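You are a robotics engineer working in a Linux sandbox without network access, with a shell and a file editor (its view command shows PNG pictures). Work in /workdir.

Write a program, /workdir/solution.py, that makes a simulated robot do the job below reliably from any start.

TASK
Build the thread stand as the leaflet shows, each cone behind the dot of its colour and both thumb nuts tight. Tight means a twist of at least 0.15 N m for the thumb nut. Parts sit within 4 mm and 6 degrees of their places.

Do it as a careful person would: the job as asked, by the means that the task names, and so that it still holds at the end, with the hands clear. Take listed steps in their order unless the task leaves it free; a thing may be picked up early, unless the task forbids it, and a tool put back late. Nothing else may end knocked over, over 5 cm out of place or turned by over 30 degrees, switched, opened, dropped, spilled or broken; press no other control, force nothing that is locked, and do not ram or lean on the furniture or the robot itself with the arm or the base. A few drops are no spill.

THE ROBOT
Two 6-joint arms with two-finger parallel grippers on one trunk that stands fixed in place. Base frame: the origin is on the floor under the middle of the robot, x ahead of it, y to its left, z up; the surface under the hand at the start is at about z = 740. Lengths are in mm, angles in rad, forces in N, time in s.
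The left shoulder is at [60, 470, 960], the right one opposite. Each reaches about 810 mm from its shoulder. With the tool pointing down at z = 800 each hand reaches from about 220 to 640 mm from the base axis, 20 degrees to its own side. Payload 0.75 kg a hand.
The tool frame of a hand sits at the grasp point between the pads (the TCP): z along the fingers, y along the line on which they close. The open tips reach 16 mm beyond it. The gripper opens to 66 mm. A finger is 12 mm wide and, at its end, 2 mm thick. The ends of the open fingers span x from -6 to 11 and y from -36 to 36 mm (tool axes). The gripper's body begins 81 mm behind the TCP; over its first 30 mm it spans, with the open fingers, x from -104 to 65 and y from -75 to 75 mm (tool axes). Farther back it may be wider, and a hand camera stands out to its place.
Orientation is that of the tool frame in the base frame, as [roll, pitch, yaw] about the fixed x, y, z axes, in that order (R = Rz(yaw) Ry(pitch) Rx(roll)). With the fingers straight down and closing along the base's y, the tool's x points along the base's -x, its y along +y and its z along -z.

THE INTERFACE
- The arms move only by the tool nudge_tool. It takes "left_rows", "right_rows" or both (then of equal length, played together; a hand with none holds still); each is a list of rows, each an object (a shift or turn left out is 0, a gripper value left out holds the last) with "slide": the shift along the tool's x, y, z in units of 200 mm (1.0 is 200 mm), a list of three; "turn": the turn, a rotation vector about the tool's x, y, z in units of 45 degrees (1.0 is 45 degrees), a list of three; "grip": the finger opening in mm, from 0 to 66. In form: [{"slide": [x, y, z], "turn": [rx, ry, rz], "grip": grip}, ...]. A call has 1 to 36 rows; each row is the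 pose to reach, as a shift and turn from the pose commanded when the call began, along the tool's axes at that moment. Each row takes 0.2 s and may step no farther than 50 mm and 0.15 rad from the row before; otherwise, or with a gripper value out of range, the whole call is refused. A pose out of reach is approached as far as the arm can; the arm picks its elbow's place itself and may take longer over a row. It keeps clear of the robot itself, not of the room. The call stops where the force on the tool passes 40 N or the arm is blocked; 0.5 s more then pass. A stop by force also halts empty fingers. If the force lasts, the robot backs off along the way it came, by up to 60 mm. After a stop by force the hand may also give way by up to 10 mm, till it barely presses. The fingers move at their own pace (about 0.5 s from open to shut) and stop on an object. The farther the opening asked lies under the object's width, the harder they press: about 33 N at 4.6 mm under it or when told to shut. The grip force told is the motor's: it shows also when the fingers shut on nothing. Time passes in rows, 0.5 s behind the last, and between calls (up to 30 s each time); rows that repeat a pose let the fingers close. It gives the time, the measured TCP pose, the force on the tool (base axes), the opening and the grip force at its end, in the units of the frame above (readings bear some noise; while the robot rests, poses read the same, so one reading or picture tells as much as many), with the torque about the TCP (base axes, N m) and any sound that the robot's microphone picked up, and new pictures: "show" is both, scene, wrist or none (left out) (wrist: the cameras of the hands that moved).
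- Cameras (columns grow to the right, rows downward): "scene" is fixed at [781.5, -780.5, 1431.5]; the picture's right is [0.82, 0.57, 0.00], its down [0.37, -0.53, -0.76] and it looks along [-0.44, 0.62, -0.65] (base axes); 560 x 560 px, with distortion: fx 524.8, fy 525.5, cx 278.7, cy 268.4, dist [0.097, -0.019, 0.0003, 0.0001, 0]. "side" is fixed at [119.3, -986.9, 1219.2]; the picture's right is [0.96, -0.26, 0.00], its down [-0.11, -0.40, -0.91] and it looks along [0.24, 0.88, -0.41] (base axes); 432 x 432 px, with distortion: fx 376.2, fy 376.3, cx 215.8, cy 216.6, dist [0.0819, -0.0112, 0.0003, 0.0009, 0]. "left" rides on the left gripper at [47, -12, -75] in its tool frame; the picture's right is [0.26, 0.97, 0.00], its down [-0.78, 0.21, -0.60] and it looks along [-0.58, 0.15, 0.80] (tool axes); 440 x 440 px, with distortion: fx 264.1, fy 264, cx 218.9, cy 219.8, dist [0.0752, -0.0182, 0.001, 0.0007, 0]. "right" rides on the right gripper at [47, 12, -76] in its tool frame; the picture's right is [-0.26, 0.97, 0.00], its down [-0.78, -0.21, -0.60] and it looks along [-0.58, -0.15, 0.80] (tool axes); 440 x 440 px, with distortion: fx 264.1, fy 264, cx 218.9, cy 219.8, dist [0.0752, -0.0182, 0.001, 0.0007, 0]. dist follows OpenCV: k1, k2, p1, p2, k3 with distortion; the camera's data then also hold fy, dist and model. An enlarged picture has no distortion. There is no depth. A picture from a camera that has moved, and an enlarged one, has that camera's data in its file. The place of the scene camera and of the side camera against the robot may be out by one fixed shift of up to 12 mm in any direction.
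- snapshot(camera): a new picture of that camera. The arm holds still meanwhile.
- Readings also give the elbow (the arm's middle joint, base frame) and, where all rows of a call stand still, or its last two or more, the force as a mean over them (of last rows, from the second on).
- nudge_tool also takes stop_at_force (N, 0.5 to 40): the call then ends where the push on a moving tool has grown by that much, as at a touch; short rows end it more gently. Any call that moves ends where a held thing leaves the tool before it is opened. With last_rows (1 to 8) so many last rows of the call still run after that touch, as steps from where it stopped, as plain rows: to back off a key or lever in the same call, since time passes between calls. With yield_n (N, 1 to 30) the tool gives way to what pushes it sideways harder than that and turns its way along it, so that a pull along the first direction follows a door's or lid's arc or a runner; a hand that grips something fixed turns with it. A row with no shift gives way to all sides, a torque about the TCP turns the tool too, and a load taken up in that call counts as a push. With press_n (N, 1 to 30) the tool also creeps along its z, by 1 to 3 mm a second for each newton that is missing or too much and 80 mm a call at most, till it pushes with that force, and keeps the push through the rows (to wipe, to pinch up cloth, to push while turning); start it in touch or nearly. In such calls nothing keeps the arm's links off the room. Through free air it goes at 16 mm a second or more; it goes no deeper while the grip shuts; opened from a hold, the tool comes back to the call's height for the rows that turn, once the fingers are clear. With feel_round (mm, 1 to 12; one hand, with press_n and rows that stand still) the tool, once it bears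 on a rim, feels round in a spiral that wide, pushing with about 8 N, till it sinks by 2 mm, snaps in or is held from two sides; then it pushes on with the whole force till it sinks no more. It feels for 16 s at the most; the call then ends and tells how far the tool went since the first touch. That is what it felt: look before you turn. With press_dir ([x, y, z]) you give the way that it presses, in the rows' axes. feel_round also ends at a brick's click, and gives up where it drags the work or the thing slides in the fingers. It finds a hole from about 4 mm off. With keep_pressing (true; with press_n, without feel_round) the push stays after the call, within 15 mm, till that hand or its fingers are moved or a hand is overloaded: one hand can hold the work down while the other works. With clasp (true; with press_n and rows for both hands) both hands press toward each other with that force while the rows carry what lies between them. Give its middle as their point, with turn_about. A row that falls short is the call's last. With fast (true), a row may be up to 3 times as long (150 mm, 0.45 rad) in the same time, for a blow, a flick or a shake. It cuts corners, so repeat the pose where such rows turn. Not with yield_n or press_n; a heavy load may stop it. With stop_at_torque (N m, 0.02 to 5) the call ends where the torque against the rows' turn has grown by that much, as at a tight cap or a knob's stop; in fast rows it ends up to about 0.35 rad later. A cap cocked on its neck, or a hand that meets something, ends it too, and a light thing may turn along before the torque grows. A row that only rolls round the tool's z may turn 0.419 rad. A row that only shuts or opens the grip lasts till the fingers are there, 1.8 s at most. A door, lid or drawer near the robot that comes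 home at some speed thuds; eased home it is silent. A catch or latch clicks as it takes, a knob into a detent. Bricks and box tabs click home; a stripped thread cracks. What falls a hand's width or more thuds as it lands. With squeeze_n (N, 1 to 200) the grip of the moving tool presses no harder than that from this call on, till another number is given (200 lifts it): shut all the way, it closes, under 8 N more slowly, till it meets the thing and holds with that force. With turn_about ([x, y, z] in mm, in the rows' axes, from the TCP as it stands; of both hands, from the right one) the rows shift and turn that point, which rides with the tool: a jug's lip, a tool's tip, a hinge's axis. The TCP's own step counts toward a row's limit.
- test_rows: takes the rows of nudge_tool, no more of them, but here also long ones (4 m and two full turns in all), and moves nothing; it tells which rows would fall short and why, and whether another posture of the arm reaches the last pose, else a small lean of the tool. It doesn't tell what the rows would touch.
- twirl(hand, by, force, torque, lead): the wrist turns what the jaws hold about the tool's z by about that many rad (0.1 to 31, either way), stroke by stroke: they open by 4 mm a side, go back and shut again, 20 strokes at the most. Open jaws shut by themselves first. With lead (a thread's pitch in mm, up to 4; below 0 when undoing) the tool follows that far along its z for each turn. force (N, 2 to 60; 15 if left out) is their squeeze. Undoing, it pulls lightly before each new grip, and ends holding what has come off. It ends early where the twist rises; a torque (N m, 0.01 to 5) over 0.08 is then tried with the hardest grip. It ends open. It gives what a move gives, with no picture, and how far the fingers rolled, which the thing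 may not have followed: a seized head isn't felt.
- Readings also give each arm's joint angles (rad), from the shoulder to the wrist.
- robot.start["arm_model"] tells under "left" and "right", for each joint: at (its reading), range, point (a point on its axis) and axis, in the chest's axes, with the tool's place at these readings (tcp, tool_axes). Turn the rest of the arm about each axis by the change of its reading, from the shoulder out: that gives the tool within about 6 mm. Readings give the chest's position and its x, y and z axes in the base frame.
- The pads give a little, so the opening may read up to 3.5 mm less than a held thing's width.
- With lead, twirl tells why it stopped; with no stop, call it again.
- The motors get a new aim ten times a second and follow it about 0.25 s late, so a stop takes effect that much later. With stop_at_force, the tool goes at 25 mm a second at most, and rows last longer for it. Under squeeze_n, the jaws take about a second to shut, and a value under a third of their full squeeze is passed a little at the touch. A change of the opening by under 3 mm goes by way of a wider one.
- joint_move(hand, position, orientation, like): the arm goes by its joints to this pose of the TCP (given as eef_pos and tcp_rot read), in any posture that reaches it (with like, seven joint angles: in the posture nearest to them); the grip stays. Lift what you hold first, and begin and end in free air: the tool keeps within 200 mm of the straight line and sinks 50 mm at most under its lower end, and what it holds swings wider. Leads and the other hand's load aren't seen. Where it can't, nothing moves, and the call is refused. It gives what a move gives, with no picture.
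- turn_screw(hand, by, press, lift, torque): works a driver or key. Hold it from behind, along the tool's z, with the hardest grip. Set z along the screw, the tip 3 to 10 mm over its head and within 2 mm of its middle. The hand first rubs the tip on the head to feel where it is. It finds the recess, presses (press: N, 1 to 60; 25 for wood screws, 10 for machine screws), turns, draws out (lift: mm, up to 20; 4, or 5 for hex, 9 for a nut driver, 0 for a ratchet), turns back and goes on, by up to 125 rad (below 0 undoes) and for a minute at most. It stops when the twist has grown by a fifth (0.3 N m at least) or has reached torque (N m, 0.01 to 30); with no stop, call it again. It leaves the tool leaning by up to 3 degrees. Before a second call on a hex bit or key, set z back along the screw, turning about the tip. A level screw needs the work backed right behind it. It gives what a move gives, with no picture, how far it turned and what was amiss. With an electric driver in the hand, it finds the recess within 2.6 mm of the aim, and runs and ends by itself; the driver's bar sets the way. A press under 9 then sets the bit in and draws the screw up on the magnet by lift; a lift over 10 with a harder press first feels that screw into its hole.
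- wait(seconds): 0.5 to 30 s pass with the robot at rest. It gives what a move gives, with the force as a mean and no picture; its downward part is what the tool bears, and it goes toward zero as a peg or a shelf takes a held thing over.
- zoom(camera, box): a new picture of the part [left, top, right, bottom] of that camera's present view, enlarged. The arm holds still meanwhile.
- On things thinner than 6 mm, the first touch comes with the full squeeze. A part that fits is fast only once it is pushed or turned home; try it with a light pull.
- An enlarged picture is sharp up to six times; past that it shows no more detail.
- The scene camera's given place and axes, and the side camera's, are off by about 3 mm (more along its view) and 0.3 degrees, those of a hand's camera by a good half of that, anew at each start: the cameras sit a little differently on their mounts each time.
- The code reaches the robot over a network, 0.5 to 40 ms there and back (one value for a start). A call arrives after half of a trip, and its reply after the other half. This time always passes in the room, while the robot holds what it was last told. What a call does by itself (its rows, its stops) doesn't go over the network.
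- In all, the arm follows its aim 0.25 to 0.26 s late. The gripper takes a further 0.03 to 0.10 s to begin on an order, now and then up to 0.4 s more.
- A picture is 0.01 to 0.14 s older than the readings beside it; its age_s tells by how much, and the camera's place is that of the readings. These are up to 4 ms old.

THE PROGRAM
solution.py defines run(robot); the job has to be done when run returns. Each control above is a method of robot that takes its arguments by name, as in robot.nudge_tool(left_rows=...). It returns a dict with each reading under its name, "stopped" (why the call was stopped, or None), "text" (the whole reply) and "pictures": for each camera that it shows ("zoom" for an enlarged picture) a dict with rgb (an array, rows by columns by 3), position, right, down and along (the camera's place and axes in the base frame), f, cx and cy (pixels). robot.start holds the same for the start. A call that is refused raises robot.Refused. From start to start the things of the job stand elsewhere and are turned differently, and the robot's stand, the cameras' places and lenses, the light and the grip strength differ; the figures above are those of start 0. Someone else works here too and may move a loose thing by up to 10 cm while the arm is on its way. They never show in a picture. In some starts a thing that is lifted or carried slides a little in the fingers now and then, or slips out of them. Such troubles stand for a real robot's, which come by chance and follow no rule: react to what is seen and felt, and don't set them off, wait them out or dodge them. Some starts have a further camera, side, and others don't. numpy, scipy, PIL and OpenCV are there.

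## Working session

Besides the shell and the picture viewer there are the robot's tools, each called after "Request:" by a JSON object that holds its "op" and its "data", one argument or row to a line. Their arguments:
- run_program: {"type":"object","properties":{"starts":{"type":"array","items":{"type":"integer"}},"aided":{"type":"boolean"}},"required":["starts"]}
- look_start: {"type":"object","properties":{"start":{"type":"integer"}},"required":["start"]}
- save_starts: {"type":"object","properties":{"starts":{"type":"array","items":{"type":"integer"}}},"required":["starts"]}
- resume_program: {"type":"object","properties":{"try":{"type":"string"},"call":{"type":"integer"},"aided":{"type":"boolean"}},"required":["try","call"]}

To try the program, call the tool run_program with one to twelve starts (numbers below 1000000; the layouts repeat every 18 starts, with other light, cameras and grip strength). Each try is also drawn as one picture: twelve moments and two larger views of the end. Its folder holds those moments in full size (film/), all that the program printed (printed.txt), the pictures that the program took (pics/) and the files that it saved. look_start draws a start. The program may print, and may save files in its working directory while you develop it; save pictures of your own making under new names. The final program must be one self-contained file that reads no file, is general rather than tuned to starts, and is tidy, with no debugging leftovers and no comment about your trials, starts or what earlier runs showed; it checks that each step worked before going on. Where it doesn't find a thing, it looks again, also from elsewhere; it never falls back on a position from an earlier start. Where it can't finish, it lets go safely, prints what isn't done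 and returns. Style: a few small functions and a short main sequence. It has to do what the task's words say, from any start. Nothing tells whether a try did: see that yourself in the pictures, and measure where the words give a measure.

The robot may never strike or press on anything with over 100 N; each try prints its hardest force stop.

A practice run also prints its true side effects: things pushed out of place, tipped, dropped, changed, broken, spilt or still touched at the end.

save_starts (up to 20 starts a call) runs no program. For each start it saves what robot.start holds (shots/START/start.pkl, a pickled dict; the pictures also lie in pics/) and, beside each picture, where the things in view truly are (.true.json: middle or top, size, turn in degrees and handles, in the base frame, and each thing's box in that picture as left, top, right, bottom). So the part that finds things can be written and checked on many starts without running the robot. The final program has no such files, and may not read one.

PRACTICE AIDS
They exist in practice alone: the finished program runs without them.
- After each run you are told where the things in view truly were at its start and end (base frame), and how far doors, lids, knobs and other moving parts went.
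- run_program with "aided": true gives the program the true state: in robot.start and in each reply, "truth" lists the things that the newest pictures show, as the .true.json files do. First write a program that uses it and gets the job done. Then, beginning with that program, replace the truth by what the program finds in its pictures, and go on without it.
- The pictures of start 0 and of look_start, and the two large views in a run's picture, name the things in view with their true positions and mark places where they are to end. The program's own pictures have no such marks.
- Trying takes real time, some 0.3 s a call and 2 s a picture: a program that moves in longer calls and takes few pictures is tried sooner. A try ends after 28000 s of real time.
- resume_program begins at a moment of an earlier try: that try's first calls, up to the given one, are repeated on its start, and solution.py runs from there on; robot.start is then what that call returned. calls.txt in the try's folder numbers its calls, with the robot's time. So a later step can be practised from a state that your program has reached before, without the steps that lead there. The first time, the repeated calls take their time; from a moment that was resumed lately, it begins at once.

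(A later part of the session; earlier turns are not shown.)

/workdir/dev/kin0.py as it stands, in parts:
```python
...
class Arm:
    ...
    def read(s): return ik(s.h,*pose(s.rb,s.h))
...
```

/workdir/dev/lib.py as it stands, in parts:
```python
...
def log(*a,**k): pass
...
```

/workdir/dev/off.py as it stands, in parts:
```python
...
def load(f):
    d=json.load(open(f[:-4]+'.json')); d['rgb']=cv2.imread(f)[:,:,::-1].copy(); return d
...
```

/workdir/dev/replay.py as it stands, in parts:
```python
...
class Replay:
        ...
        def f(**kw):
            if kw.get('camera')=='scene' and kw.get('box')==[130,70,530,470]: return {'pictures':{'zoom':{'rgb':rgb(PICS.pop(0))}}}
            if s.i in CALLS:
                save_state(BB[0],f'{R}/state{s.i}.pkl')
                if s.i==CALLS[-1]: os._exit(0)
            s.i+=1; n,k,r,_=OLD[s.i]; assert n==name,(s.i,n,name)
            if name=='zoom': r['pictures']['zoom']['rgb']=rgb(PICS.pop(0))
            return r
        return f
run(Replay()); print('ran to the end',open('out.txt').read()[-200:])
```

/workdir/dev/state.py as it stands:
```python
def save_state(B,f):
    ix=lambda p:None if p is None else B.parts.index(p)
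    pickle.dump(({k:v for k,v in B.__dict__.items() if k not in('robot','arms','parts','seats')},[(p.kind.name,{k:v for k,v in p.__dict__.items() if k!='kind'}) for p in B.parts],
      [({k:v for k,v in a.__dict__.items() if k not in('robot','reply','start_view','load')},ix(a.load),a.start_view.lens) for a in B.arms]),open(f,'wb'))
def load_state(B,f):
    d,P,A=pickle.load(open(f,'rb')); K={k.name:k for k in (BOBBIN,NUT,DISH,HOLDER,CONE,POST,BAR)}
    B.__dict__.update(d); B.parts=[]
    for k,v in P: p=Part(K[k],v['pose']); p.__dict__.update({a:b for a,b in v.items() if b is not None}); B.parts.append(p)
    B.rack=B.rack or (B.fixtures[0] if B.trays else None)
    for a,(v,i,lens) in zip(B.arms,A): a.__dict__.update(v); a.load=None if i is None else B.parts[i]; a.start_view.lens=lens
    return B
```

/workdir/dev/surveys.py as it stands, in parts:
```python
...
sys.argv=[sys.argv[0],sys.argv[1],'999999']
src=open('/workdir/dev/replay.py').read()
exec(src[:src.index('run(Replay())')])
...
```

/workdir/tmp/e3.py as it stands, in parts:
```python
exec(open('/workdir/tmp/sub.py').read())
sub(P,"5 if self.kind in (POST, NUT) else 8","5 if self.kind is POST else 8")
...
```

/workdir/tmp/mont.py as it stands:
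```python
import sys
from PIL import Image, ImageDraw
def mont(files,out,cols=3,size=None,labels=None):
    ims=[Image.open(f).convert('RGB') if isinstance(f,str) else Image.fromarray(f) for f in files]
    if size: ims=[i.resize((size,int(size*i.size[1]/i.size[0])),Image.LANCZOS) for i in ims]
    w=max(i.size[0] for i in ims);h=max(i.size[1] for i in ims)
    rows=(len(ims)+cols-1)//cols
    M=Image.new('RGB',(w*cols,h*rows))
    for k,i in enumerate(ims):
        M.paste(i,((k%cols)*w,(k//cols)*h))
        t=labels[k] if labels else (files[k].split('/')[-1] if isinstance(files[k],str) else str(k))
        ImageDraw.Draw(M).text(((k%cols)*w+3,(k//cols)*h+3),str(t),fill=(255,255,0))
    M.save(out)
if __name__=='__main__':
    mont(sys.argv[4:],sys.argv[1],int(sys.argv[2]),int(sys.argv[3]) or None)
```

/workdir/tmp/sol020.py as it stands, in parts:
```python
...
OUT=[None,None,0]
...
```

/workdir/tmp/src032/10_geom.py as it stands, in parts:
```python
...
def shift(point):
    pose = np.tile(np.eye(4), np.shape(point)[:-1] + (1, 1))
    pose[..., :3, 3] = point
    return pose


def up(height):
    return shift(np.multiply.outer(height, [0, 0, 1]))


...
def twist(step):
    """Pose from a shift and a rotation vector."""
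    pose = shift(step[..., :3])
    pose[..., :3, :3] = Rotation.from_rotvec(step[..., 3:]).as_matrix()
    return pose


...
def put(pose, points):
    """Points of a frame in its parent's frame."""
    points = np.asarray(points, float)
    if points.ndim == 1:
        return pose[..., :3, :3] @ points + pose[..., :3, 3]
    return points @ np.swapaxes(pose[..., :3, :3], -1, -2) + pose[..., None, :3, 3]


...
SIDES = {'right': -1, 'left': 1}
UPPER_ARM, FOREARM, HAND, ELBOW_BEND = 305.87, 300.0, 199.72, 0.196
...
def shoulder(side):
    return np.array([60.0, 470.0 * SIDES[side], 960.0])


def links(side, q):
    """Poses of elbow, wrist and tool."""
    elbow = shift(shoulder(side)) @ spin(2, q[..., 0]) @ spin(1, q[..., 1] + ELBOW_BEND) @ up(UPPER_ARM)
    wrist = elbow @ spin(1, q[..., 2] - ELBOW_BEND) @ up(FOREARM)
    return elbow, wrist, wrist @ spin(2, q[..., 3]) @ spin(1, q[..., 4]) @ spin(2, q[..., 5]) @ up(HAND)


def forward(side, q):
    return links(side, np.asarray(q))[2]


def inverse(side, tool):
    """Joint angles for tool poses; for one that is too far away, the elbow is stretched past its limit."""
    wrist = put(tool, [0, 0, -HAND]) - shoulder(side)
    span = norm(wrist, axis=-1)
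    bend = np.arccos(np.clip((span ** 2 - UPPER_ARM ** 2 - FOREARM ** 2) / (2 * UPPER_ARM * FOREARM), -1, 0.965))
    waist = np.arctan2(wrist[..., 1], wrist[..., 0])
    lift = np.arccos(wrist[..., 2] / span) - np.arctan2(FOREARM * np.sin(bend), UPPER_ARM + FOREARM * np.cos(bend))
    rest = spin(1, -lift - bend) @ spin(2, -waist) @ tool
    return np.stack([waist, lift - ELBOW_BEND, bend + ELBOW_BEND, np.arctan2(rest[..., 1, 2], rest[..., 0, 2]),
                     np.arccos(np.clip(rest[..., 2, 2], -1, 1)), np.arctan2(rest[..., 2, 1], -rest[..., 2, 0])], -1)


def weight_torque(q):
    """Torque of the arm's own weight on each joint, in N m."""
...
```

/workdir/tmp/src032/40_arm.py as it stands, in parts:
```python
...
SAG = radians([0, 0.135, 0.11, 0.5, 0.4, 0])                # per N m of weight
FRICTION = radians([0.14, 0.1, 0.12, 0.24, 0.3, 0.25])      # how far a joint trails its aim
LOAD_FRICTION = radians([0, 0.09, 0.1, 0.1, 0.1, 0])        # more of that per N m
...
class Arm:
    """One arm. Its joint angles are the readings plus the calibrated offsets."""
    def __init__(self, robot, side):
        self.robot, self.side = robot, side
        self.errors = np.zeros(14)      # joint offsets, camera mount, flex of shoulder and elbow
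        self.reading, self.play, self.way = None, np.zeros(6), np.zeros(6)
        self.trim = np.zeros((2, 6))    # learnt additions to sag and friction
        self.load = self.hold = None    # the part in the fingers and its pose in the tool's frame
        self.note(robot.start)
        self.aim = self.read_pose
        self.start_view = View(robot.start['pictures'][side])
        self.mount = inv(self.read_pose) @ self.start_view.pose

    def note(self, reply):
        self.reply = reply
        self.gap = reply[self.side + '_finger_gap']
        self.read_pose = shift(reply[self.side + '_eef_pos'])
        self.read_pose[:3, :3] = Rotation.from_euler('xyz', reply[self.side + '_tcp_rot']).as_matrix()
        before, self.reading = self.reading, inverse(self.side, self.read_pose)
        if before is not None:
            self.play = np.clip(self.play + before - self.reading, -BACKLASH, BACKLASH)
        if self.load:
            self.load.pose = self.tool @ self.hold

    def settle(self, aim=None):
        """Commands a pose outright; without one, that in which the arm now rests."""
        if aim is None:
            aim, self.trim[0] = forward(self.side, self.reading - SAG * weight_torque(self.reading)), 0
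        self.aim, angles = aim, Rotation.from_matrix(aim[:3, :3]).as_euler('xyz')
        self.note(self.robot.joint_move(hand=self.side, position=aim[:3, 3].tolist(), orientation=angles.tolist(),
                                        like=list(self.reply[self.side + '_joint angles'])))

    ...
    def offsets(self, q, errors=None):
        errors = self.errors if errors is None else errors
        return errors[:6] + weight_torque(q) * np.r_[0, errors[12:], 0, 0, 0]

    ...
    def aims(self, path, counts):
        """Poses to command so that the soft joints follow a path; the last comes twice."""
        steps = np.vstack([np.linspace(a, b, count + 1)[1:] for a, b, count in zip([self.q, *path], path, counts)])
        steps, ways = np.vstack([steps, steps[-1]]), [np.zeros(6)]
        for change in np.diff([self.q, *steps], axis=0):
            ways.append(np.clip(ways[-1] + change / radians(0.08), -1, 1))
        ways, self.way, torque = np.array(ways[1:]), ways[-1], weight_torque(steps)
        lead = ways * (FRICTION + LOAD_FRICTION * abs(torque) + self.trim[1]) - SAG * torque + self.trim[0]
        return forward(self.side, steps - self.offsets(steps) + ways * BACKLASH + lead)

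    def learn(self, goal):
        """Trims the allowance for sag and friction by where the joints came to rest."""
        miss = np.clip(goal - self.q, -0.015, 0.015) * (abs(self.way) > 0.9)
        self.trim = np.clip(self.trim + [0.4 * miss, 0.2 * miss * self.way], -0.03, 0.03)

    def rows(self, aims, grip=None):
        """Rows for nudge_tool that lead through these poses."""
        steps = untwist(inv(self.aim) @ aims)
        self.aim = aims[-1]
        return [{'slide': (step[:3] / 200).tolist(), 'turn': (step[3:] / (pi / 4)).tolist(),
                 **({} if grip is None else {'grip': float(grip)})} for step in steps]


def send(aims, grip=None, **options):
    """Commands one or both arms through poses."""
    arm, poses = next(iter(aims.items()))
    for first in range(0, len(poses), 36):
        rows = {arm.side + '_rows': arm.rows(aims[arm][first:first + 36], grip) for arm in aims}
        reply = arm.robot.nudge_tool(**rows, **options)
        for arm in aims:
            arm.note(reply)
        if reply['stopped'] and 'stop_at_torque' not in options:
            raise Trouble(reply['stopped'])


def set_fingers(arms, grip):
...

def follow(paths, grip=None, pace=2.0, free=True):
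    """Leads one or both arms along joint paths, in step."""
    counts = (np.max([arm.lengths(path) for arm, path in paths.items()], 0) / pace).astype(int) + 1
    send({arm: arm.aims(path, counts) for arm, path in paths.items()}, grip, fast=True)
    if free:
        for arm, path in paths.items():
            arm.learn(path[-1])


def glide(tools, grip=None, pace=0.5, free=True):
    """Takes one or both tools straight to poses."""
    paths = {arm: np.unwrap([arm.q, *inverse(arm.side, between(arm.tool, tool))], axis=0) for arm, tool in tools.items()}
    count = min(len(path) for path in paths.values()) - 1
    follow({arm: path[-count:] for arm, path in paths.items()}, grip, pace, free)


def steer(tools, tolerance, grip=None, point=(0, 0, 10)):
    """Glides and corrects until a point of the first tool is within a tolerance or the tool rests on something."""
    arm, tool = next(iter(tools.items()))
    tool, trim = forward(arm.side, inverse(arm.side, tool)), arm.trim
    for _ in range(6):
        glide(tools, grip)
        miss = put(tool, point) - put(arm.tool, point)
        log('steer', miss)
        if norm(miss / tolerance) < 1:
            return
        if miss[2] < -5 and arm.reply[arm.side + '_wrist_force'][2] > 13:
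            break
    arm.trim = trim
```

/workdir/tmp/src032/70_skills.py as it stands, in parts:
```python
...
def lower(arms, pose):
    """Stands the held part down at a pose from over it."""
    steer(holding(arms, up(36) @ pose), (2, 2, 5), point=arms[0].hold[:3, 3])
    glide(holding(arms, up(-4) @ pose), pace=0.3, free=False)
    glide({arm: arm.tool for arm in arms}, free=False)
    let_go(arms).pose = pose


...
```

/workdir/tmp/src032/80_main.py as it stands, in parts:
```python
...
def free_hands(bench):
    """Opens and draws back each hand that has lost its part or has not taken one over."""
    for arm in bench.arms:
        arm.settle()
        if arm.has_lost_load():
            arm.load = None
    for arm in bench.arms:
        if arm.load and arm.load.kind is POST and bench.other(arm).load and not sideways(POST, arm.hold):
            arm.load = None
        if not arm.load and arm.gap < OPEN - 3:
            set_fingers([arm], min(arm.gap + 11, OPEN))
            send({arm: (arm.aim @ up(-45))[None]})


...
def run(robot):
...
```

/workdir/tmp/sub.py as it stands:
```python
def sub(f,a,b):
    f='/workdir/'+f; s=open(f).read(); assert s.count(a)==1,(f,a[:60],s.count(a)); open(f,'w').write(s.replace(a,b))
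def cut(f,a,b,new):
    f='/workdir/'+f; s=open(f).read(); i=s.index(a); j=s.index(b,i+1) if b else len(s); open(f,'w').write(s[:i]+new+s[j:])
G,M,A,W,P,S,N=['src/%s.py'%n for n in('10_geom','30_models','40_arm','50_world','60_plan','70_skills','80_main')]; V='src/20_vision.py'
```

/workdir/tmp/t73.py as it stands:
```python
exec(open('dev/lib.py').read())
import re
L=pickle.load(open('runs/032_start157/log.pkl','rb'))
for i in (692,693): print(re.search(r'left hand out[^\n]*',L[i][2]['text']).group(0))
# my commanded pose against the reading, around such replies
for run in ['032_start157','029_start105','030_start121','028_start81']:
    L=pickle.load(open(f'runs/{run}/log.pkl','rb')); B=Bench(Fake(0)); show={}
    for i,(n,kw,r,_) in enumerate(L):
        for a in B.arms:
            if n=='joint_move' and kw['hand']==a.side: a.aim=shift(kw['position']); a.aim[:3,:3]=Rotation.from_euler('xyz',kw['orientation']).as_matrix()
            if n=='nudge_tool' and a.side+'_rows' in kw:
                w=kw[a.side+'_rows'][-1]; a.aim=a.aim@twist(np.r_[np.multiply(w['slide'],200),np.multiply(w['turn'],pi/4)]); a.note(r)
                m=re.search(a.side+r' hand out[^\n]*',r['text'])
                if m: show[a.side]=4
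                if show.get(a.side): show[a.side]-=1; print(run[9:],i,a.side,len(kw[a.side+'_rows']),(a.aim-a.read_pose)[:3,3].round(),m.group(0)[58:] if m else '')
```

```bash
cd /workdir && python3 - <<'E'
s=open('dev/replay.py').read()
s=s.replace("run(Replay());","""le=Arm.learn; Q0=[]
def learn(a,goal):
    t=a.trim.copy(); le(a,goal); f=lambda v:' '.join('%4.0f'%x for x in 1e3*v)
    if OUT[1].n>=int(sys.argv[3]): print(OUT[1].n,a.side[0],'way',' '.join('%4.1f'%x for x in a.way),'| t0',f(t[0]),'| t1',f(t[1]),'| aim-g',f(inverse(a.side,a.aim)+a.offsets(goal)+SAG*weight_torque(goal)-goal),'| q-g',f(a.q-goal),flush=True)
Arm.learn=learn
run(Replay());""")
open('tmp/t73.py','w').write(s)
E
time python3 tmp/t73.py 032_start151 176 155
```

```text
158 r way  1.0 -1.0 -1.0  1.0  1.0 -1.0 | t0    7   -2    3   -3   -3    3 | t1   -3    1   -1   -1    0    0 | aim-g    7  -21   -5    1    3   -3 | q-g    4  -11    9   -2  -11    3
159 r way -1.0 -1.0  1.0  1.0  1.0  1.0 | t0    5    2   -0   -2    2    2 | t1   -4   -1    1   -1    2    1 | aim-g    6   -2   10    2   10    8 | q-g   18   -1    8   -2    5   14
160 l way -1.0  1.0 -1.0 -0.9 -1.0  1.0 | t0    3   16  -18   -1    3    3 | t1   -4    2    7   -1    5    0 | aim-g    5   36  -34   -5   -8    8 | q-g   -7   -2    6   -1  -15   -6
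162 l way  1.0  1.0 -1.0 -0.5 -1.0  1.0 | t0    6   17  -21   -1    9    5 | t1   -6    2    8   -1    2    1 | aim-g    3   37  -38   -3    1   12 | q-g   -3    7   -8   -1   -4    2
163 l way  1.0 -1.0  1.0  0.4  1.0 -1.0 | t0    7   14  -17   -1   11    4 | t1   -5    1    6   -1    1    1 | aim-g    5   -4   -2    1   18   -2 | q-g   -0   -2    8   -0   10    1
164 l way  0.2  1.0 -1.0  0.2 -1.0 -0.5 | t0    7   15  -20   -1    7    4 | t1   -5    1    5   -1   -1    1 | aim-g    7   33  -34   -0    2    0 | q-g    3    9  -17   -0    1   -0
165 l way -1.0 -1.0  1.0  0.2 -0.5  0.1 | t0    7   11  -14   -1    6    4 | t1   -5   -1    2   -1   -1    1 | aim-g   10   -5   -3   -0    4    4 | q-g    4   11  -14    2    3   -0
166 l way -1.0 -1.0  1.0 -1.0 -1.0  0.4 | t0    6    7   -9   -1    6    4 | t1   -4    1    4   -1   -1    1 | aim-g    7  -11    5   -5    1    6 | q-g    4   -0    1    0    3   -2
167 l way -1.0  0.0 -0.5 -0.3 -1.0  1.0 | t0    4    7   -9   -1    5    4 | t1   -4    1    4   -1   -0    1 | aim-g    5    7  -16   -3   -1   10 | q-g    4   -1  -13    0    3    7
170 l way -1.0  1.0  1.0  1.0 -1.0 -1.0 | t0    6   17  -21   -1    9    5 | t1   -6    2    8   -1    2    1 | aim-g    9   37   -4    3    1   -2 | q-g   -2    7   -6   -2    1    6
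171 l way  1.0 -1.0  1.0  1.0 -0.4 -1.0 | t0    7   15  -18   -0    9    3 | t1   -6    1    9   -0    2    2 | aim-g    3   -4   -0    4    5   -5 | q-g   -2    5   -3   -2    1   -4
172 l way  1.0 -1.0  1.0  1.0 -0.4  1.0 | t0    7   12  -17    0    9    4 | t1   -6    2    9   -0    2    2 | aim-g    4   -7    2    5    5   11 | q-g    0    5   -2    3    1    6
173 l way -0.3 -1.0  1.0 -1.0 -0.4 -1.0 | t0    7   10  -16   -1    9    1 | t1   -6    3   10   -1    2    0 | aim-g    8  -10    3   -5    6   -5 | q-g    3    4   -2    0    6   -4
174 l way -1.0 -1.0  1.0 -0.1 -1.0  1.0 | t0    7    9  -16   -1    9    3 | t1   -6    4   10   -1    2   -0 | aim-g   10  -13    4   -1    1    8 | q-g    7    3    0    0    5    2
175 l way -1.0 -1.0 -0.1 -0.1 -1.0 -1.0 | t0    4    8  -16   -1    7    2 | t1   -4    5   10   -1    3   -1 | aim-g    6  -15  -18   -1   -2   -2 | q-g    7    3  -16    0    4   -0
real	0m23.901s
user	0m24.876s
sys	0m0.604s
```

```bash
cd /workdir && cat > tmp/t74.py <<'E'
exec(open('dev/lib.py').read())
def rp(r,s):
    p=shift(r[s+'_eef_pos']); p[:3,:3]=Rotation.from_euler('xyz',r[s+'_tcp_rot']).as_matrix(); return p
D=[]
for f in sorted(glob.glob('runs/03[12]_*/log.pkl')):
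    L=pickle.load(open(f,'rb')); O={}
    for l in open(f[:-7]+'out.txt'):
        w=l.split(); O.setdefault(int(w[0]),[]).append(w[2])
    aim={s:rp(L[0][2],s) for s in SIDES}; last={s:inverse(s,aim[s]) for s in SIDES}; since={s:0 for s in SIDES}
    for i,(n,kw,r,_) in enumerate(L):
        if n=='joint_move':
            s=kw['hand']; p=shift(kw['position']); p[:3,:3]=Rotation.from_euler('xyz',kw['orientation']).as_matrix(); aim[s]=p; since[s]=0; last[s]=inverse(s,rp(r,s))
        if n!='nudge_tool': continue
        for s in SIDES:
            if s+'_rows' in kw:
                old=aim[s]; row=kw[s+'_rows'][-1]; aim[s]=aim[s]@twist(np.r_[np.array(row['slide'])*200,np.array(row['turn'])*pi/4]); since[s]+=1
                q=inverse(s,rp(r,s))
                D.append(dict(run=f[5:17],i=i,s=s,since=since[s],q=q,q0=last[s],qa=inverse(s,aim[s]),qa0=inverse(s,old),aim=aim[s],read=rp(r,s),n=len(kw[s+'_rows']),tag=O.get(i,[]),oor='out of reach' in r['text'],force=r[s+'_wrist_force'],fast=kw.get('fast'),gap=r[s+'_finger_gap'])); last[s]=q
pickle.dump(D,open('tmp/moves.pkl','wb'))
for run in ('032_start151','031_start134','032_start142','031_start130'):
  for s in SIDES:
    E=[d for d in D if d['run']==run and d['s']==s and 'steer' in d['tag']]
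    print(run,s,' '.join('%d:%.0f'%(d['since'],1e3*(d['qa']-d['q'])[0]) for d in E[::max(1,len(E)//22)]))
E
python3 tmp/t74.py
```

```text
032_start151 right 23:2 25:3 26:3 27:3 28:2 29:2 30:0 34:9
032_start151 left 23:5 24:5 25:3 26:5 27:3 28:0 30:11 31:5 32:4 33:5 34:3 35:-2
031_start134 right 23:1 16:-6 26:6 39:-2 55:-1 64:-1 82:1 88:3 103:2 121:-2 136:-3 145:-3 151:-1 28:-5 22:2 36:1 46:9 58:-1 75:7 82:2 101:-2 118:-0 129:-2 143:4
031_start134 left 12:0 23:-1 42:-1 55:-2 73:2 17:-3 32:-4 46:3 57:1 75:2 90:0 108:1 126:0 144:2 154:-1 171:4 15:-1 27:-2 41:-6 53:2 72:-4 92:2 5:-1
032_start142 right 23:-4 29:-0 37:2 58:-10 67:-2 81:4 89:-1 106:-2 16:-2 24:-0 38:-2 52:-1 68:3 78:2 90:-4 98:2 110:2 119:6 130:3 138:-4 150:0 160:4 173:1 4:0
032_start142 left 23:2 30:-3 39:-3 20:3 26:-4 43:1 60:6 66:-3 91:-5 16:0 34:0 48:-1 57:2 74:4 80:1 99:1 117:-3 130:-6 141:-5 155:4 169:-2 187:-1
031_start130 right 23:1 32:1 46:-2 66:3 74:2 91:-6 104:-0 121:1 132:-0 141:2 146:2 155:4 169:1 178:-2 182:2 193:0 198:-4 207:-5 218:-4 227:0 238:-3 246:0 3:1
031_start130 left 23:1 32:-1 37:1 52:-4 69:-1 77:-3 90:-3 106:-6 114:3 130:-0 143:-3 151:0 156:-1 172:0 188:-1 193:-3 209:-5 227:-5 240:1 250:-9 255:-13 272:0 286:-0 302:-2 315:-4 3:3
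```

```bash
cd /workdir && cat > tmp/t75.py <<'E'
exec(open('dev/lib.py').read())
D=pickle.load(open('tmp/moves.pkl','rb'))
for d in D:
    t=weight_torque(d['q']); d['F']=FRICTION+LOAD_FRICTION*abs(t); dq=d['q']-d['q0']; d['way']=np.sign(dq)*(abs(dq)>.003)
    d['e']=1e3*(d['qa']-d['q']+SAG*t-d['way']*d['F']); d['ok']=('steer' in d['tag']) and not d['oor'] and abs(d['e']).max()<60
E=np.array([d['e'] for d in D if d['ok']]); W=np.array([d['way'] for d in D if d['ok']]); Q=np.array([d['q'] for d in D if d['ok']]); N=np.array([d['n'] for d in D if d['ok']])
for name,sel in (('n=2',N==2),('n>2',N>2),('n=2 far',(N==2)&(Q[:,2]<1.2)),('n=2 near',(N==2)&(Q[:,2]>1.6))):
    print(name,sel.sum(),'std',np.array([E[sel&(W[:,j]!=0),j].std() for j in range(6)]),'fric',np.array([(E*W)[sel&(W[:,j]!=0),j].mean() for j in range(6)]),'mean',np.array([(E)[sel&(W[:,j]!=0),j].mean() for j in range(6)]))
S={}
for d in D: S.setdefault((d['run'],d['s']),[]).append(d)
for lag in (1,2,3,5,8,12,20,40):
    out=[]
    for j in range(6):
        p=np.array([(a['e'][j],b['e'][j],a['way'][j]*b['way'][j]) for L in S.values() for a,b in zip(L,L[lag:]) if a['ok'] and b['ok'] and a['way'][j] and b['way'][j] and b['since']>lag])
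        same,opp=(np.mean(p[p[:,2]==k,0]*p[p[:,2]==k,1]) for k in (1,-1)); out.append('%5.1f/%4.1f'%((same+opp)/2,(same-opp)/2))
    print(lag,' '.join(out))
# Cartesian
C=np.array([(forward(d['s'],d['q']+d['e']/1e3)-d['read'])[:3,3] for d in D if d['ok'] and d['way'][:3].all()]); print(len(C),C.std(0),C.mean(0))
for lo,hi in ((0,10),(10,30),(30,60),(60,120),(120,400)):
    C=np.array([(links(d['s'],d['q']+d['e']/1e3)[1]-links(d['s'],d['q'])[1])[:3,3] for d in D if d['ok'] and d['way'][:3].all() and lo<=d['since']<hi]); print(lo,len(C),C.std(0),C.mean(0))
E
python3 tmp/t75.py
```

```text
n=2 3562 std [2.89 5.74 9.04 5.88 6.92 6.52] fric [-0.38 -0.85 -2.64 -3.33 -3.46 -2.98] mean [-0.31 -0.35 -1.59 -0.34  0.89  0.21]
n>2 1628 std [2.82 5.27 7.95 5.61 5.81 6.16] fric [ 0.2  -0.39 -1.63 -2.51 -2.5  -2.04] mean [-0.09 -0.25 -1.85 -0.45  2.35  0.24]
n=2 far 1962 std [ 2.51  6.73 10.44  5.12  7.51  5.47] fric [-0.48 -1.28 -3.18 -3.34 -3.55 -3.23] mean [-0.16 -0.03 -2.24  0.12  1.35 -0.12]
n=2 near 443 std [3.63 4.5  5.09 9.14 5.76 9.08] fric [-0.15  0.55 -0.51 -3.32 -3.47 -3.29] mean [-0.63 -0.34 -0.64 -1.78  0.64  1.42]
1   7.3/ 3.4  14.2/ 1.3  31.4/ 8.6  13.1/19.0   6.5/13.0   8.2/ 9.8
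2   3.6/ 0.6  14.0/-3.6  35.2/ 5.6  14.9/13.5  13.1/10.4  18.5/15.7
3   5.4/-1.4  20.3/ 1.3  37.0/17.2  17.7/ 1.2  18.8/17.7  15.9/10.0
5   1.8/-0.2   5.8/ 2.1  16.6/ 3.4  12.3/15.2   6.3/11.6  11.0/11.2
8   2.6/-1.3   7.5/-3.3  19.8/ 0.0   6.2/10.2  10.3/ 8.4  12.5/13.5
12   0.6/ 0.2   8.0/ 0.8  21.8/ 5.3   3.4/ 9.2   8.0/ 8.6   3.8/ 7.7
20   1.2/ 0.4   8.1/ 1.3  15.9/ 2.6   5.2/11.9   5.5/ 9.0   2.8/ 9.0
40   1.4/ 0.3   1.9/ 0.7   8.6/ 6.3   1.7/ 9.9   5.4/10.9   1.6/ 9.0
1251 [1.22 1.25 2.08] [-0.05 -0.09  0.64]
0 29 [0.86 0.68 0.87] [-0.06 -0.19  0.36]
10 132 [0.97 1.08 1.51] [0.09 0.13 0.54]
30 213 [1.23 1.17 1.48] [-0.01  0.    0.77]
60 324 [1.12 1.22 2.36] [0.09 0.08 0.4 ]
120 553 [1.11 1.31 1.65] [-0.17 -0.12  0.76]
```

```bash
cd /workdir && cat > tmp/t76.py <<'E'
exec(open('dev/lib.py').read())
D=pickle.load(open('tmp/moves.pkl','rb'))
S={}
for d in D: S.setdefault((d['run'],d['s']),[]).append(d)
k=0
for L in S.values():
    for a,b in zip(L,L[1:]+[None]):
        if a['oor'] and a['run']!='032_start157':
            k+=1
            if k%2: print(a['run'],a['i'],a['s'][0],a['n'],'from',a['qa0'][[1,2,4]],'aim',a['qa'][[1,2,4]],'q',a['q'][[1,2,4]],'d',(a['aim']-a['read'])[:3,3].round(0),'next',None if b is None else (b['aim']-b['read'])[:3,3].round(0),a['tag'])
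ok=[]
for L in S.values():
    for a in L:
        if a['oor']: break
        ok.append(a['qa'])
ok=np.array(ok); print(np.sort(ok,0)[[0,1,2,5,10]].round(3).tolist(),np.sort(ok,0)[[-10,-5,-2,-1]].round(3).tolist())
E
python3 tmp/t76.py; python3 -c "
import pickle
s=pickle.load(open('/workdir/shots/0/start.pkl','rb'));print([j['range'] for j in s['arm_model']['left']['joints']])"
```

```text
031_start130 895 r 1 from [0.74 0.46 1.88] aim [0.67 0.46 1.94] q [0.74 0.46 1.91] d [-0. -1. 41.] next [-2. -2. 20.] []
031_start131 775 r 4 from [0.37 2.02 0.46] aim [0.47 2.   0.38] q [0.46 2.01 0.4 ] d [ 1.  8. -1.] next [ 1. 10. -1.] ['steer']
031_start131 907 r 2 from [0.47 1.98 0.4 ] aim [0.47 1.99 0.41] q [0.48 1.99 0.4 ] d [-2. -1.  2.] next [-2. -3.  1.] ['steer']
031_start131 1211 r 1 from [0.72 0.46 1.9 ] aim [0.66 0.46 1.97] q [0.72 0.46 1.92] d [-2. -0. 40.] next [ 2. -1. 36.] []
031_start132 937 r 1 from [0.71 0.46 1.92] aim [0.65 0.46 1.99] q [0.71 0.46 1.94] d [-1. -2. 41.] next [ 0. -3. 34.] []
031_start133 1066 r 1 from [0.71 0.46 1.93] aim [0.65 0.46 1.99] q [0.71 0.46 1.95] d [ 0. -1. 41.] next [ 2. -2. 33.] []
031_start136 895 r 1 from [0.74 0.46 1.9 ] aim [0.67 0.46 1.97] q [0.73 0.46 1.92] d [ 1. -3. 41.] next [-2. -2. 20.] []
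031_start137 895 r 1 from [0.51 0.73 1.84] aim [0.58 0.46 2.04] q [0.59 0.46 2.05] d [-1.  2. 11.] next [-2. -0.  7.] []
031_start138 977 r 1 from [0.71 0.46 1.91] aim [0.65 0.46 1.97] q [0.71 0.46 1.93] d [-2. -3. 41.] next [ 2.  0. 35.] []
031_start141 859 r 1 from [0.71 0.51 1.91] aim [0.68 0.46 2.  ] q [0.72 0.46 1.97] d [-1.  1. 33.] next [-1. -1. 17.] []
032_start143 993 r 1 from [0.74 0.46 1.91] aim [0.68 0.46 1.97] q [0.73 0.46 1.93] d [-1.  0. 40.] next [-2. -3. 20.] []
032_start145 920 r 1 from [0.69 0.54 1.89] aim [0.67 0.46 2.  ] q [0.72 0.46 1.97] d [ 0.  0. 32.] next [-2. -2. 25.] []
032_start146 1122 r 1 from [0.68 0.57 1.84] aim [0.67 0.46 1.96] q [0.72 0.46 1.94] d [-1. -0. 30.] next [-2. -2. 20.] []
032_start147 1005 r 1 from [0.74 0.46 1.95] aim [0.68 0.46 2.01] q [0.74 0.46 1.97] d [-1.  2. 40.] next [-2. -1. 21.] []
032_start152 918 r 1 from [0.65 0.46 2.  ] aim [0.59 0.46 2.06] q [0.65 0.46 2.02] d [-1. -1. 42.] next [ 0. -1. 36.] []
[[-1.195, -0.517, 0.461, -2.448, 0.053, -2.904], [-1.195, -0.515, 0.461, -2.448, 0.09, -2.904], [-1.193, -0.515, 0.461, -2.41, 0.097, -2.903], [-1.188, -0.513, 0.461, -2.399, 0.222, -2.897], [-1.185, -0.512, 0.461, -2.36, 0.256, -2.893]] [[1.528, 1.159, 2.566, 2.187, 2.154, 2.876], [1.537, 1.167, 2.577, 2.297, 2.155, 3.06], [1.559, 1.18, 2.592, 2.298, 2.163, 3.079], [1.56, 1.182, 2.592, 2.306, 2.164, 3.079]]Traceback (most recent call last):
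  File "<string>", line 3, in <module>
    s=pickle.load(open('/workdir/shots/0/start.pkl','rb'));print([j['range'] for j in s['arm_model']['left']['joints']])
                                                                                      ~~~~~~~~~~~~~~~~~~~~~~^^^^^^^^^^
KeyError: 'joints'
```

```bash
cd /workdir && cat > tmp/t76.py <<'E'
exec(open('dev/lib.py').read())
D=pickle.load(open('tmp/moves.pkl','rb'))
S={}
def q3(s,p):
    sp=norm(put(p,[0,0,-HAND])-shoulder(s)); return round(float(np.arccos(min(1,(sp**2-UPPER_ARM**2-FOREARM**2)/(2*UPPER_ARM*FOREARM)))+ELBOW_BEND),3)
for d in D: S.setdefault((d['run'],d['s']),[]).append(d)
for k,L in S.items():
    n=next((i for i,a in enumerate(L) if a['oor']),len(L))
    m=min(q3(k[1],a['aim']) for a in L[:n]); r=min(q3(k[1],a['read']) for a in L[:n])
    if m<.46: print(k,'min aim',m,'min read',r,'oor',(q3(k[1],L[n]['aim']),q3(k[1],L[n]['read']),[q3(k[1],a['read']) for a in L[n-3:n]]) if n<len(L) else None)
s=pickle.load(open('/workdir/shots/0/start.pkl','rb'));print(s['arm_model']['left'])
E
python3 tmp/t76.py | cut -c1-900
```

```text
('031_start130', 'right') min aim 0.442 min read 0.411 oor (0.196, 0.196, [0.702, 0.451, 0.449])
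('031_start131', 'left') min aim 0.44 min read 0.48 oor None
('031_start132', 'right') min aim 0.414 min read 0.444 oor (0.196, 0.268, [0.68, 0.486, 0.498])
('031_start133', 'right') min aim 0.442 min read 0.433 oor (0.196, 0.31, [0.693, 0.485, 0.493])
('031_start134', 'right') min aim 0.401 min read 0.459 oor (0.196, 0.265, [0.785, 0.467, 0.477])
('031_start134', 'left') min aim 0.445 min read 0.455 oor None
('031_start135', 'right') min aim 0.419 min read 0.39 oor None
('031_start136', 'right') min aim 0.449 min read 0.442 oor (0.196, 0.319, [0.678, 0.458, 0.469])
('031_start137', 'left') min aim 0.447 min read 0.446 oor None
('031_start138', 'right') min aim 0.43 min read 0.426 oor (0.196, 0.26, [0.75, 0.461, 0.444])
('031_start141', 'right') min aim 0.442 min read 0.434 oor (0.196, 0.196, [0.819, 0.521, 0.516])
('032_start142', 'left') min aim 0.447 min read 0.475 oor None
('032_start143', 'right') min aim 0.42 min read 0.454 oor (0.196, 0.196, [0.742, 0.454, 0.454])
('032_start145', 'right') min aim 0.434 min read 0.458 oor (0.196, 0.228, [0.842, 0.548, 0.549])
('032_start147', 'right') min aim 0.454 min read 0.406 oor (0.196, 0.254, [0.762, 0.468, 0.437])
('032_start147', 'left') min aim 0.448 min read 0.457 oor None
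('032_start152', 'right') min aim 0.34 min read 0.356 oor (0.196, 0.224, [0.767, 0.356, 0.458])
('032_start152', 'left') min aim 0.432 min read 0.429 oor None
('032_start155', 'right') min aim 0.307 min read 0.36 oor None
('032_start155', 'left') min aim 0.451 min read 0.46 oor None
('032_start171', 'right') min aim 0.436 min read 0.415 oor None
{'at': [0.88279, 0.16441, 0.0, 1.29573, -0.00105, 1.69698, 0.88], 'range': [[-3.05433, 3.05433], [-1.81514, 1.22173], [0.0, 0.0], [0.03491, 3.10669], [-3.05433, 3.05433], [-1.8326, 2.19911], [-3.05433, 3.05433]], 'point': [[60.0, 470.0, -48.0], [60.0, 470.0, 0.0], [60.0, 470.0, 0.0], [128.5, 386.7, 286.2], [254.7, 233.1, 308.3], [317.8, 156.4, 319.4], [316.9, 157.7, 214.6]], 'axis': [[0.0, 0.0, -1.0], [0.7725, 0.635, 0.0], [0.0, 0.0, 0.0], [0.7725, 0.635, 0.0], [-0.6312, 0.7677, -0.1105], [0.7724, 0.6351, 0.001], [0.0091, -0.0126, 0.9999]], 'slides': [False, False, False, False, False, False, False], 'tcp': [316.1, 158.9, 119.6], 'tool_axes': [[-1.0, 0.0017, 0.0083], [0.0018, 0.9999, 0.0126], [-0.0083, 0.0126, -0.9999]]}
```

```bash
cd /workdir && cat tmp/t12.py; cat tmp/t68.py; cat dev/state.py; ls states 2>/dev/null | tr '\n' ' '; ls tmp | tr '\n' ' ' | cut -c1-900; grep -n "free=False\|free=True\|, free" src/* | wc -l
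```

```text
exec(open('dev/dry.py').read()); exec(open('dev/state.py').read())
def locate_base(B,arm,moved=0): B.place[:2]+=best_slide(B)[:2]*.7; LOGS.append('pull')
def dry(B,n):
    t=time.time(); TIME[0]=0; LOGS.clear(); seat=None; B.reserved=[]
    try:
        for seat in list_seats(B):
            LOGS.append(seat.kind.name[0].upper()); {BAR:fit_bar,NUT:start_nut}.get(seat.kind,fit_on)(B,seat)
            if seat.kind is BOBBIN: draw_base_closer(B)
    except Trouble as e: print('!!!!',seat.kind.name,e)
    print(n,round(TIME[0]),round(time.time()-t),' '.join(l.replace(' ','') for l in LOGS if len(sys.argv)>2 or l[0] in 'tUpr'),flush=True)
for n in eval(sys.argv[1]):
    if os.path.exists(f'tmp/state{n}.pkl'): dry(load_state(Bench(Fake(n%18)),f'tmp/state{n}.pkl'),n)
exec(open('dev/dry.py').read())
def teleport(B,upto):
    B.reserved=[]; B.place[:2]+=best_slide(B)[:2]*.7; seats=list_seats(B)
    while seats[0].kind is not upto:
        s=seats.pop(0); p=choose(B,s); p.pose=B.base@s.place; p.seated=True
        if s.kind is BAR: B.fixtures.append(box(p.pose,172,17,-200,0))
    return seats
if __name__=='__main__':
  for n in eval(sys.argv[1]):
    B=load_state(Bench(Fake(n%18)),f'tmp/state{n}.pkl'); LOGS.clear()
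    try:
        for seat in teleport(B,NUT): LOGS.append('|'); start_nut(B,seat)
    except Trouble as e: LOGS.append('!!!!'+str(e))
    print(n,n%18,' '.join(l.replace(' ','_') for l in LOGS),flush=True)
def save_state(B,f):
    ix=lambda p:None if p is None else B.parts.index(p)
    pickle.dump(({k:v for k,v in B.__dict__.items() if k not in('robot','arms','parts','seats')},[(p.kind.name,{k:v for k,v in p.__dict__.items() if k!='kind'}) for p in B.parts],
      [({k:v for k,v in a.__dict__.items() if k not in('robot','reply','start_view','load')},ix(a.load),a.start_view.lens) for a in B.arms]),open(f,'wb'))
def load_state(B,f):
    d,P,A=pickle.load(open(f,'rb')); K={k.name:k for k in (BOBBIN,NUT,DISH,HOLDER,CONE,POST,BAR)}
    B.__dict__.update(d); B.parts=[]
    for k,v in P: p=Part(K[k],v['pose']); p.__dict__.update({a:b for a,b in v.items() if b is not None}); B.parts.append(p)
    B.rack=B.rack or (B.fixtures[0] if B.trays else None)
    for a,(v,i,lens) in zip(B.arms,A): a.__dict__.update(v); a.load=None if i is None else B.parts[i]; a.start_view.lens=lens
    return B
FX.pkl V.pkl W.pkl a.jpg a.png a.txt b.png b.txt bench0.pkl bench1.pkl bench13.pkl bench16.pkl bench3.pkl bench5.pkl bench7.pkl bench9.pkl c.png calls.py dry_a.txt dry_b.txt e.py e1.py e2.py e3.py e4.py e5.py e6.py e7.py eng.py j.py l.txt ls.py margins.py mont.py moves.pkl names.py o.jpg o1.txt o2.txt plot.py postviews.pkl rp.py slide.py sol020.py src024 src026 src028 src029 src030 src031 src032 st.py state0.pkl state1.pkl state10.pkl state11.pkl state12.pkl state13.pkl state130.pkl state131.pkl state132.pkl state133.pkl state134.pkl state135.pkl state136.pkl state137.pkl state138.pkl state139.pkl state140.pkl state141.pkl state15.pkl state16.pkl state2.pkl state23.pkl state25.pkl state28.pkl state3.pkl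 state32.pkl state34.pkl state35.pkl state36.pkl state38.pkl state39.pkl state4.pkl state40.pkl state42.pkl state44.pkl state45.pkl state47.pkl state48.pkl state49.pkl state5.pkl state51.p
18
```

```bash
cd /workdir && cat dev/dry.py; sed -n '/seat guide bar/,$p' runs/032_start144/out.txt | grep -v steer | cut -c1-150 | head -50
```

```text
exec(open('/workdir/dev/lib.py').read())
KINDS={k.name:k for k in (BOBBIN,NUT,DISH,HOLDER,CONE,POST,BAR)}
def drybench(n):
    B=Bench(Fake(n)); B.colours=['blue','red','green','yellow']
    B.place,B.trays,B.fixtures,B.leaflet,P=pickle.load(open(f'/workdir/tmp/bench{n}.pkl','rb')); B.parts=[Part(KINDS[k],p,c) for k,p,c in P]; return B
TIME=[0]; LOGS=[]
def follow(paths,grip=None,pace=2.0,free=True):
    TIME[0]+=.7+.2*((np.max([a.lengths(p) for a,p in paths.items()],0)/pace).astype(int)+1).sum()
    if pace==.6: LOGS.append('tight')
    for a,p in paths.items():
        if a.leeway(p[-1]).min()<-.05 and pace<.6: LOGS.append('UNREACH%s'%np.degrees(p[-1]).round())
        a.errors=a.errors*0; a.play=a.play*0; a.reading=np.array(p[-1]); a.gap=a.gap if grip is None else grip
LAST=[None]
def set_fingers(arms,grip):
    for a in arms: a.gap=grip or LAST[0].kind.width
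def measure(bench,arm,part,*a,**k):
    LAST[0]=part if part.kind is not RACK else Part(POST,part.pose); v=arm.start_view; v.pose=arm.tool@arm.mount; return Match(part.pose,1,100)
Bench.sight_base=lambda *a,**k:True
def log(*a,**k):
    if a[0] in('relay','direct','plan'): LOGS.append(' '.join(str(np.round(x)) if not isinstance(x,str) else x[0] for x in a).replace('.0',''))
690 873s === seat guide bar [ 0. 11. 216.]
690 873s plan right [20 5 7] 41.43
691 876s plan left [-20 25 7] 25.94
694 882s measure guide bar right 0.78 229 [1. 0.2 1.3] 5.25
696 884s measure guide bar right 0.72 226 [ 0.5 0.1 -0.4] 2.95
699 887s measure guide bar left 0.84 240 [3. 3.6 0.6] 3.22
701 889s measure guide bar left 0.76 208 [-2.1 -1. -2.8] 7.75
709 899s gap 20.20 21.60
710 899s measure guide bar right 0.76 198 [ 0.6 -0.7 0.4] 2.69
710 899s hold [-140.1 -2.5 19.3] [-5.3 20.1] 20.20
711 899s measure guide bar left 0.75 169 [1.3 0.5 1.8] 2.37
711 899s hold [-124.6 -0.3 68.1] [-21.4 -24.7] 21.60
713 901s measure guide bar right 0.82 212 [-0.9 0.5 -1.6] 2.65
713 901s hold [-140.4 -2.3 21.2] [-5.5 19.8] 20.20
714 901s measure guide bar left 0.75 183 [-0.8 -0.7 0.2] 1.99
714 901s hold [-125.1 -1.1 68.6] [-21. -25.1] 21.60
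717 910s measure guide bar right 0.70 185 [ 2. -0.3 0.1] 2.61
717 910s hold [-140.5 -4.2 20.3] [-5.3 22.4] 20.20
718 910s measure guide bar left 0.68 164 [-1.9 0. 1. ] 1.80
718 910s hold [-125.4 -3.2 68.7] [-19.9 -27. ] 21.60
719 910s measure post right 0.85 69 [-0.9 1.9 -0.1] 0.20
720 910s measure post left 0.80 107 [-1.3 -0.5 -0.1] 0.56
725 918s engage [ -0.4 0.8 -10.5] 0.90 0.80 3.20
738 934s engage [-0.6 1.5 -5.2] 8.40 -6.70 14.40
739 935s down 17.93 -6.20 -3.90 6.50
740 935s measure guide bar right 0.50 108 [-0.1 4.6 0.2] 4.20
740 935s hold [-144.9 -3.3 21. ] [-3. 19.9] 16.70
741 935s measure guide bar left 0.56 96 [-2.9 1.4 -6.5] 5.06
741 935s hold [-121.5 -3. 74.9] [-24. -22.2] 18.90
741 935s home 13.06 2.00
742 938s TROUBLE a part has slipped out of the fingers @persist>fit_bar>check_hold
751 949s locate right 0.72 108
842 1002s cross guide bar 0.76 0.56 0.32 0.77 0.76 [343. 142.2 760. ] 0.00
842 1002s bar 0.76 [343. 142.2 760. ]
842 1002s guide bar thumb nut thumb nut
842 1002s plan right [ 0 15 7] 4.89
842 1002s plan left [ 0 25 7] 4.61
846 1028s measure guide bar right 0.78 204 [ 4. 1.3 -3.7] 5.15
848 1030s measure guide bar right 0.78 203 [ 1.2 -0.4 -1. ] 9.37
856 1039s measure guide bar left 0.84 206 [-0.4 3. 2.9] 10.89
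859 1042s measure guide bar left 0.85 231 [ 2.2 -0.5 -0.1] 12.11
863 1047s gap 21.60 21.60
864 1047s measure guide bar right 0.81 197 [ 0.7 0.8 -1.1] 11.79
864 1047s hold [-130. 1.8 53.1] [-15.5 3.3] 21.60
865 1047s measure guide bar left 0.83 209 [-0.7 -0.4 -0.4] 13.41
865 1047s hold [-126.5 -0.4 70.2] [-23.8 -1.4] 21.60
867 1050s measure guide bar right 0.77 192 [ 0.6 -0.1 0.8] 12.01
867 1050s hold [-130.5 1.1 52.5] [-15.1 3.1] 21.60
868 1050s measure guide bar left 0.82 213 [ 0.7 -0.4 -0.3] 13.25
868 1050s hold [-126.3 0.3 70.5] [-23.9 -1.6] 21.60
```

```bash
cd /workdir && for f in runs/02[5-9]*/out.txt runs/03*/out.txt; do sed -n '/seat guide bar/,/seat thumb/p' $f | grep -E "plan|gap|engage|home" | awk -v f=${f:5:12} '{ if($3=="plan") s=s" "$5$6; if($3=="gap") s=s" g"$4"/"$5; if($3=="engage") n++; if($3=="home") s=s" h"$4 } END{ if(n!=2 || s ~ /20[0-9]* |\[20|-20|12/) print f,s,n}'; done | cut -c1-140
```

```text
025_start23/  23.91 02.74 g21.40/21.40 h1.12 2
025_start42/  
025_start44/  
026_start48/  25.58 03.54 g21.40/21.40 
026_start49/  01.35 01.59 g21.40/21.40 111
026_start51/  
026_start54/  
026_start59/  23.12 01.93 g21.60/21.60 h-0.06 2
026_start62/  
027_start12/  
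027_start3/o  
028_start3/o  
028_start5/o  
028_start72/  [205 [-1215 g22.40/22.00 h1.84 2
028_start81/  [6 [-1215 g21.80/22.20 [6 [-1215 g21.60/22.30 h-0.34 2
028_start87/  
028_start88/  [0 [-2015 g21.40/22.40 h1.05 2
029_start105  [2015 [0 g22.60/21.40 h1.06 2
029_start123  [2015 [0 g22.50/21.30 h1.38 2
029_start90/  [2015 [-1215 g22.30/22.00 h1.47 2
029_start94/  [0 [0 g21.20/21.20 h0.82 2
030_start108  
030_start110  
030_start112  
030_start114  
030_start117  [6 [-1215 g21.80/22.30 [6 [-2025 g21.80/22.40 h0.73 2
030_start118  
030_start122  
030_start124  [0 [-1215 g21.70/22.40 [0 [-1215 g21.70/22.40 h0.56 2
031_start135  [6 [-1215 g21.60/22.30 h0.85 2
031_start136  [0 [0 g21.20/21.20 h0.78 2
031_start141  [2015 [0 g22.60/21.50 h0.61 2
032_start142  [0 [-1215 g21.60/22.30 h1.13 2
032_start144  [205 [-2025 g20.20/21.60 h13.06 [0 [0 g21.60/21.60 h-5.20 [0 [0 [0 [0 [0 [0 4
032_start151  
032_start153  [6 [-1215 g21.40/22.10 h0.79 2
032_start171  [6 [-1215 g21.50/22.20 h-0.06 2
```

```bash
cd /workdir && cat > tmp/e.py <<'E'
exec(open('/workdir/tmp/sub.py').read())
import re
for f in (A,S,N):
    s=open(f).read(); open(f,'w').write(s.replace(', free=False',''))
sub(A,"def follow(paths, grip=None, pace=2.0, free=True):","def follow(paths, grip, pace):")
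sub(A,"""    if free:
        for arm, path in paths.items():
            arm.learn(path[-1])
""","")
sub(A,"pace=0.5, free=True):","pace=0.5):")
sub(A,"grip, pace, free)","grip, pace)")
cut(A,"def steer(",None,'''def steer(tools, tolerance, grip=None, point=(0, 0, 10)):
    """Glides and corrects until a point of the first tool is close enough or rests on something, and gives its miss.

    The tolerance widens with every try after the fifth."""
    arm, tool = next(iter(tools.items()))
    tool, trim = forward(arm.side, inverse(arm.side, tool)), arm.trim
    for widening in np.maximum(np.arange(1, 13) / 5, 1):
        glide(tools, grip)
        for each in tools:
            each.learn()
        miss = put(tool, point) - put(arm.tool, point)
        log('steer', miss)
        if norm(miss / tolerance) < widening or miss[2] < -5 and arm.reply[arm.side + '_wrist_force'][2] > 13:
            break
    if norm(miss / tolerance) > 1.5:
        arm.trim = trim
    return norm(miss)


''')
cut(A,"    def learn(self, goal):","    def rows(",'''    def learn(self):
        """Trims the allowance for sag and friction by where the joints came to rest."""
        miss = np.clip(self.goal - self.q, -0.015, 0.015) * (abs(self.way) > 0.9)
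        self.trim = np.clip(self.trim + [0.4 * miss, 0.2 * miss * self.way], [np.full(6, -0.03), -LEAST_TRIM], 0.03)

''')
sub(A,"""        ways, self.way, torque = np.array(ways[1:]), ways[-1], weight_torque(steps)
""","""        ways, torque = np.array(ways[1:]), weight_torque(steps)
        self.goal, self.way = steps[-1], ways[-1]
""")
sub(A,"""        self.reading, self.play, self.way = None, np.zeros(6), np.zeros(6)
""","""        self.reading, self.play = None, np.zeros(6)
        self.goal = self.way = None     # where the joints were last sent, and in which direction
""")
sub(A,"""            arm.note(reply)
        if reply['stopped']""","""            arm.note(reply)
            if arm.side + ' hand out of reach' in reply['text']:
                log('out of reach', arm.side)
                arm.settle()
        if reply['stopped']""")
sub(A,"self.reading, inverse(self.side, self.read_pose)","self.reading, inverse(self.side, self.read_pose, 0)")
sub(G,"def inverse(side, tool):","def inverse(side, tool, least_bend=0.265):")
sub(G,"for one that is too far away, the elbow is stretched past its limit.","for one that is too far away, the elbow is stretched past its planned limit.")
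sub(G,"""    bend = np.arccos(np.clip((span ** 2 - UPPER_ARM ** 2 - FOREARM ** 2) / (2 * UPPER_ARM * FOREARM), -1, 0.965))
""","""    cosine = (span ** 2 - UPPER_ARM ** 2 - FOREARM ** 2) / (2 * UPPER_ARM * FOREARM)
    bend = np.arccos(np.clip(cosine, -1, np.cos(least_bend)))
""")
sub(N,"send({arm: (arm.aim @ up(-45))[None]})","glide({arm: arm.tool @ up(-45)})")
E
python3 tmp/e.py; cat > tmp/t77.py <<'E'
exec(open('dev/lib.py').read())
D=pickle.load(open('tmp/moves.pkl','rb'))
S={}
for d in D:
    t=weight_torque(d['q']); d['F']=FRICTION+LOAD_FRICTION*abs(t); dq=d['qa']-d['qa0']; d['way']=np.sign(dq)*(abs(dq)>.03)*(abs(d['q']-d['q0'])>.02)
    d['e']=1e3*(d['qa']-d['q']+SAG*t-d['way']*d['F']); d['ok']=('steer' in d['tag']) and not d['oor'] and abs(d['e']).max()<60
    if d['ok']: S.setdefault((d['run'],d['s']),[]).append(d)
R=np.array([[np.mean([d['e'][j]*d['way'][j] for d in L if d['way'][j]] or [np.nan]) for j in range(6)] for L in S.values() if len(L)>40])
print(np.nanpercentile(R,[2,16,50,84,98],axis=0).round(1), 1e3*np.mean([d['F'] for d in D if d['ok']],0))
E
python3 tmp/t77.py
```

```text
[[-2.8 -3.  -6.3 -7.4 -5.9 -6.5]
 [-1.9 -0.9 -4.1 -5.  -3.5 -3.4]
 [ 0.1 -0.2 -2.1 -1.  -2.  -0.7]
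 [ 1.5  1.1 -0.2  1.9 -1.   1. ]
 [ 3.6  2.1  1.6  5.   0.4  3.3]] [ 2.44 14.85  8.43  4.33  5.52  4.36]
```

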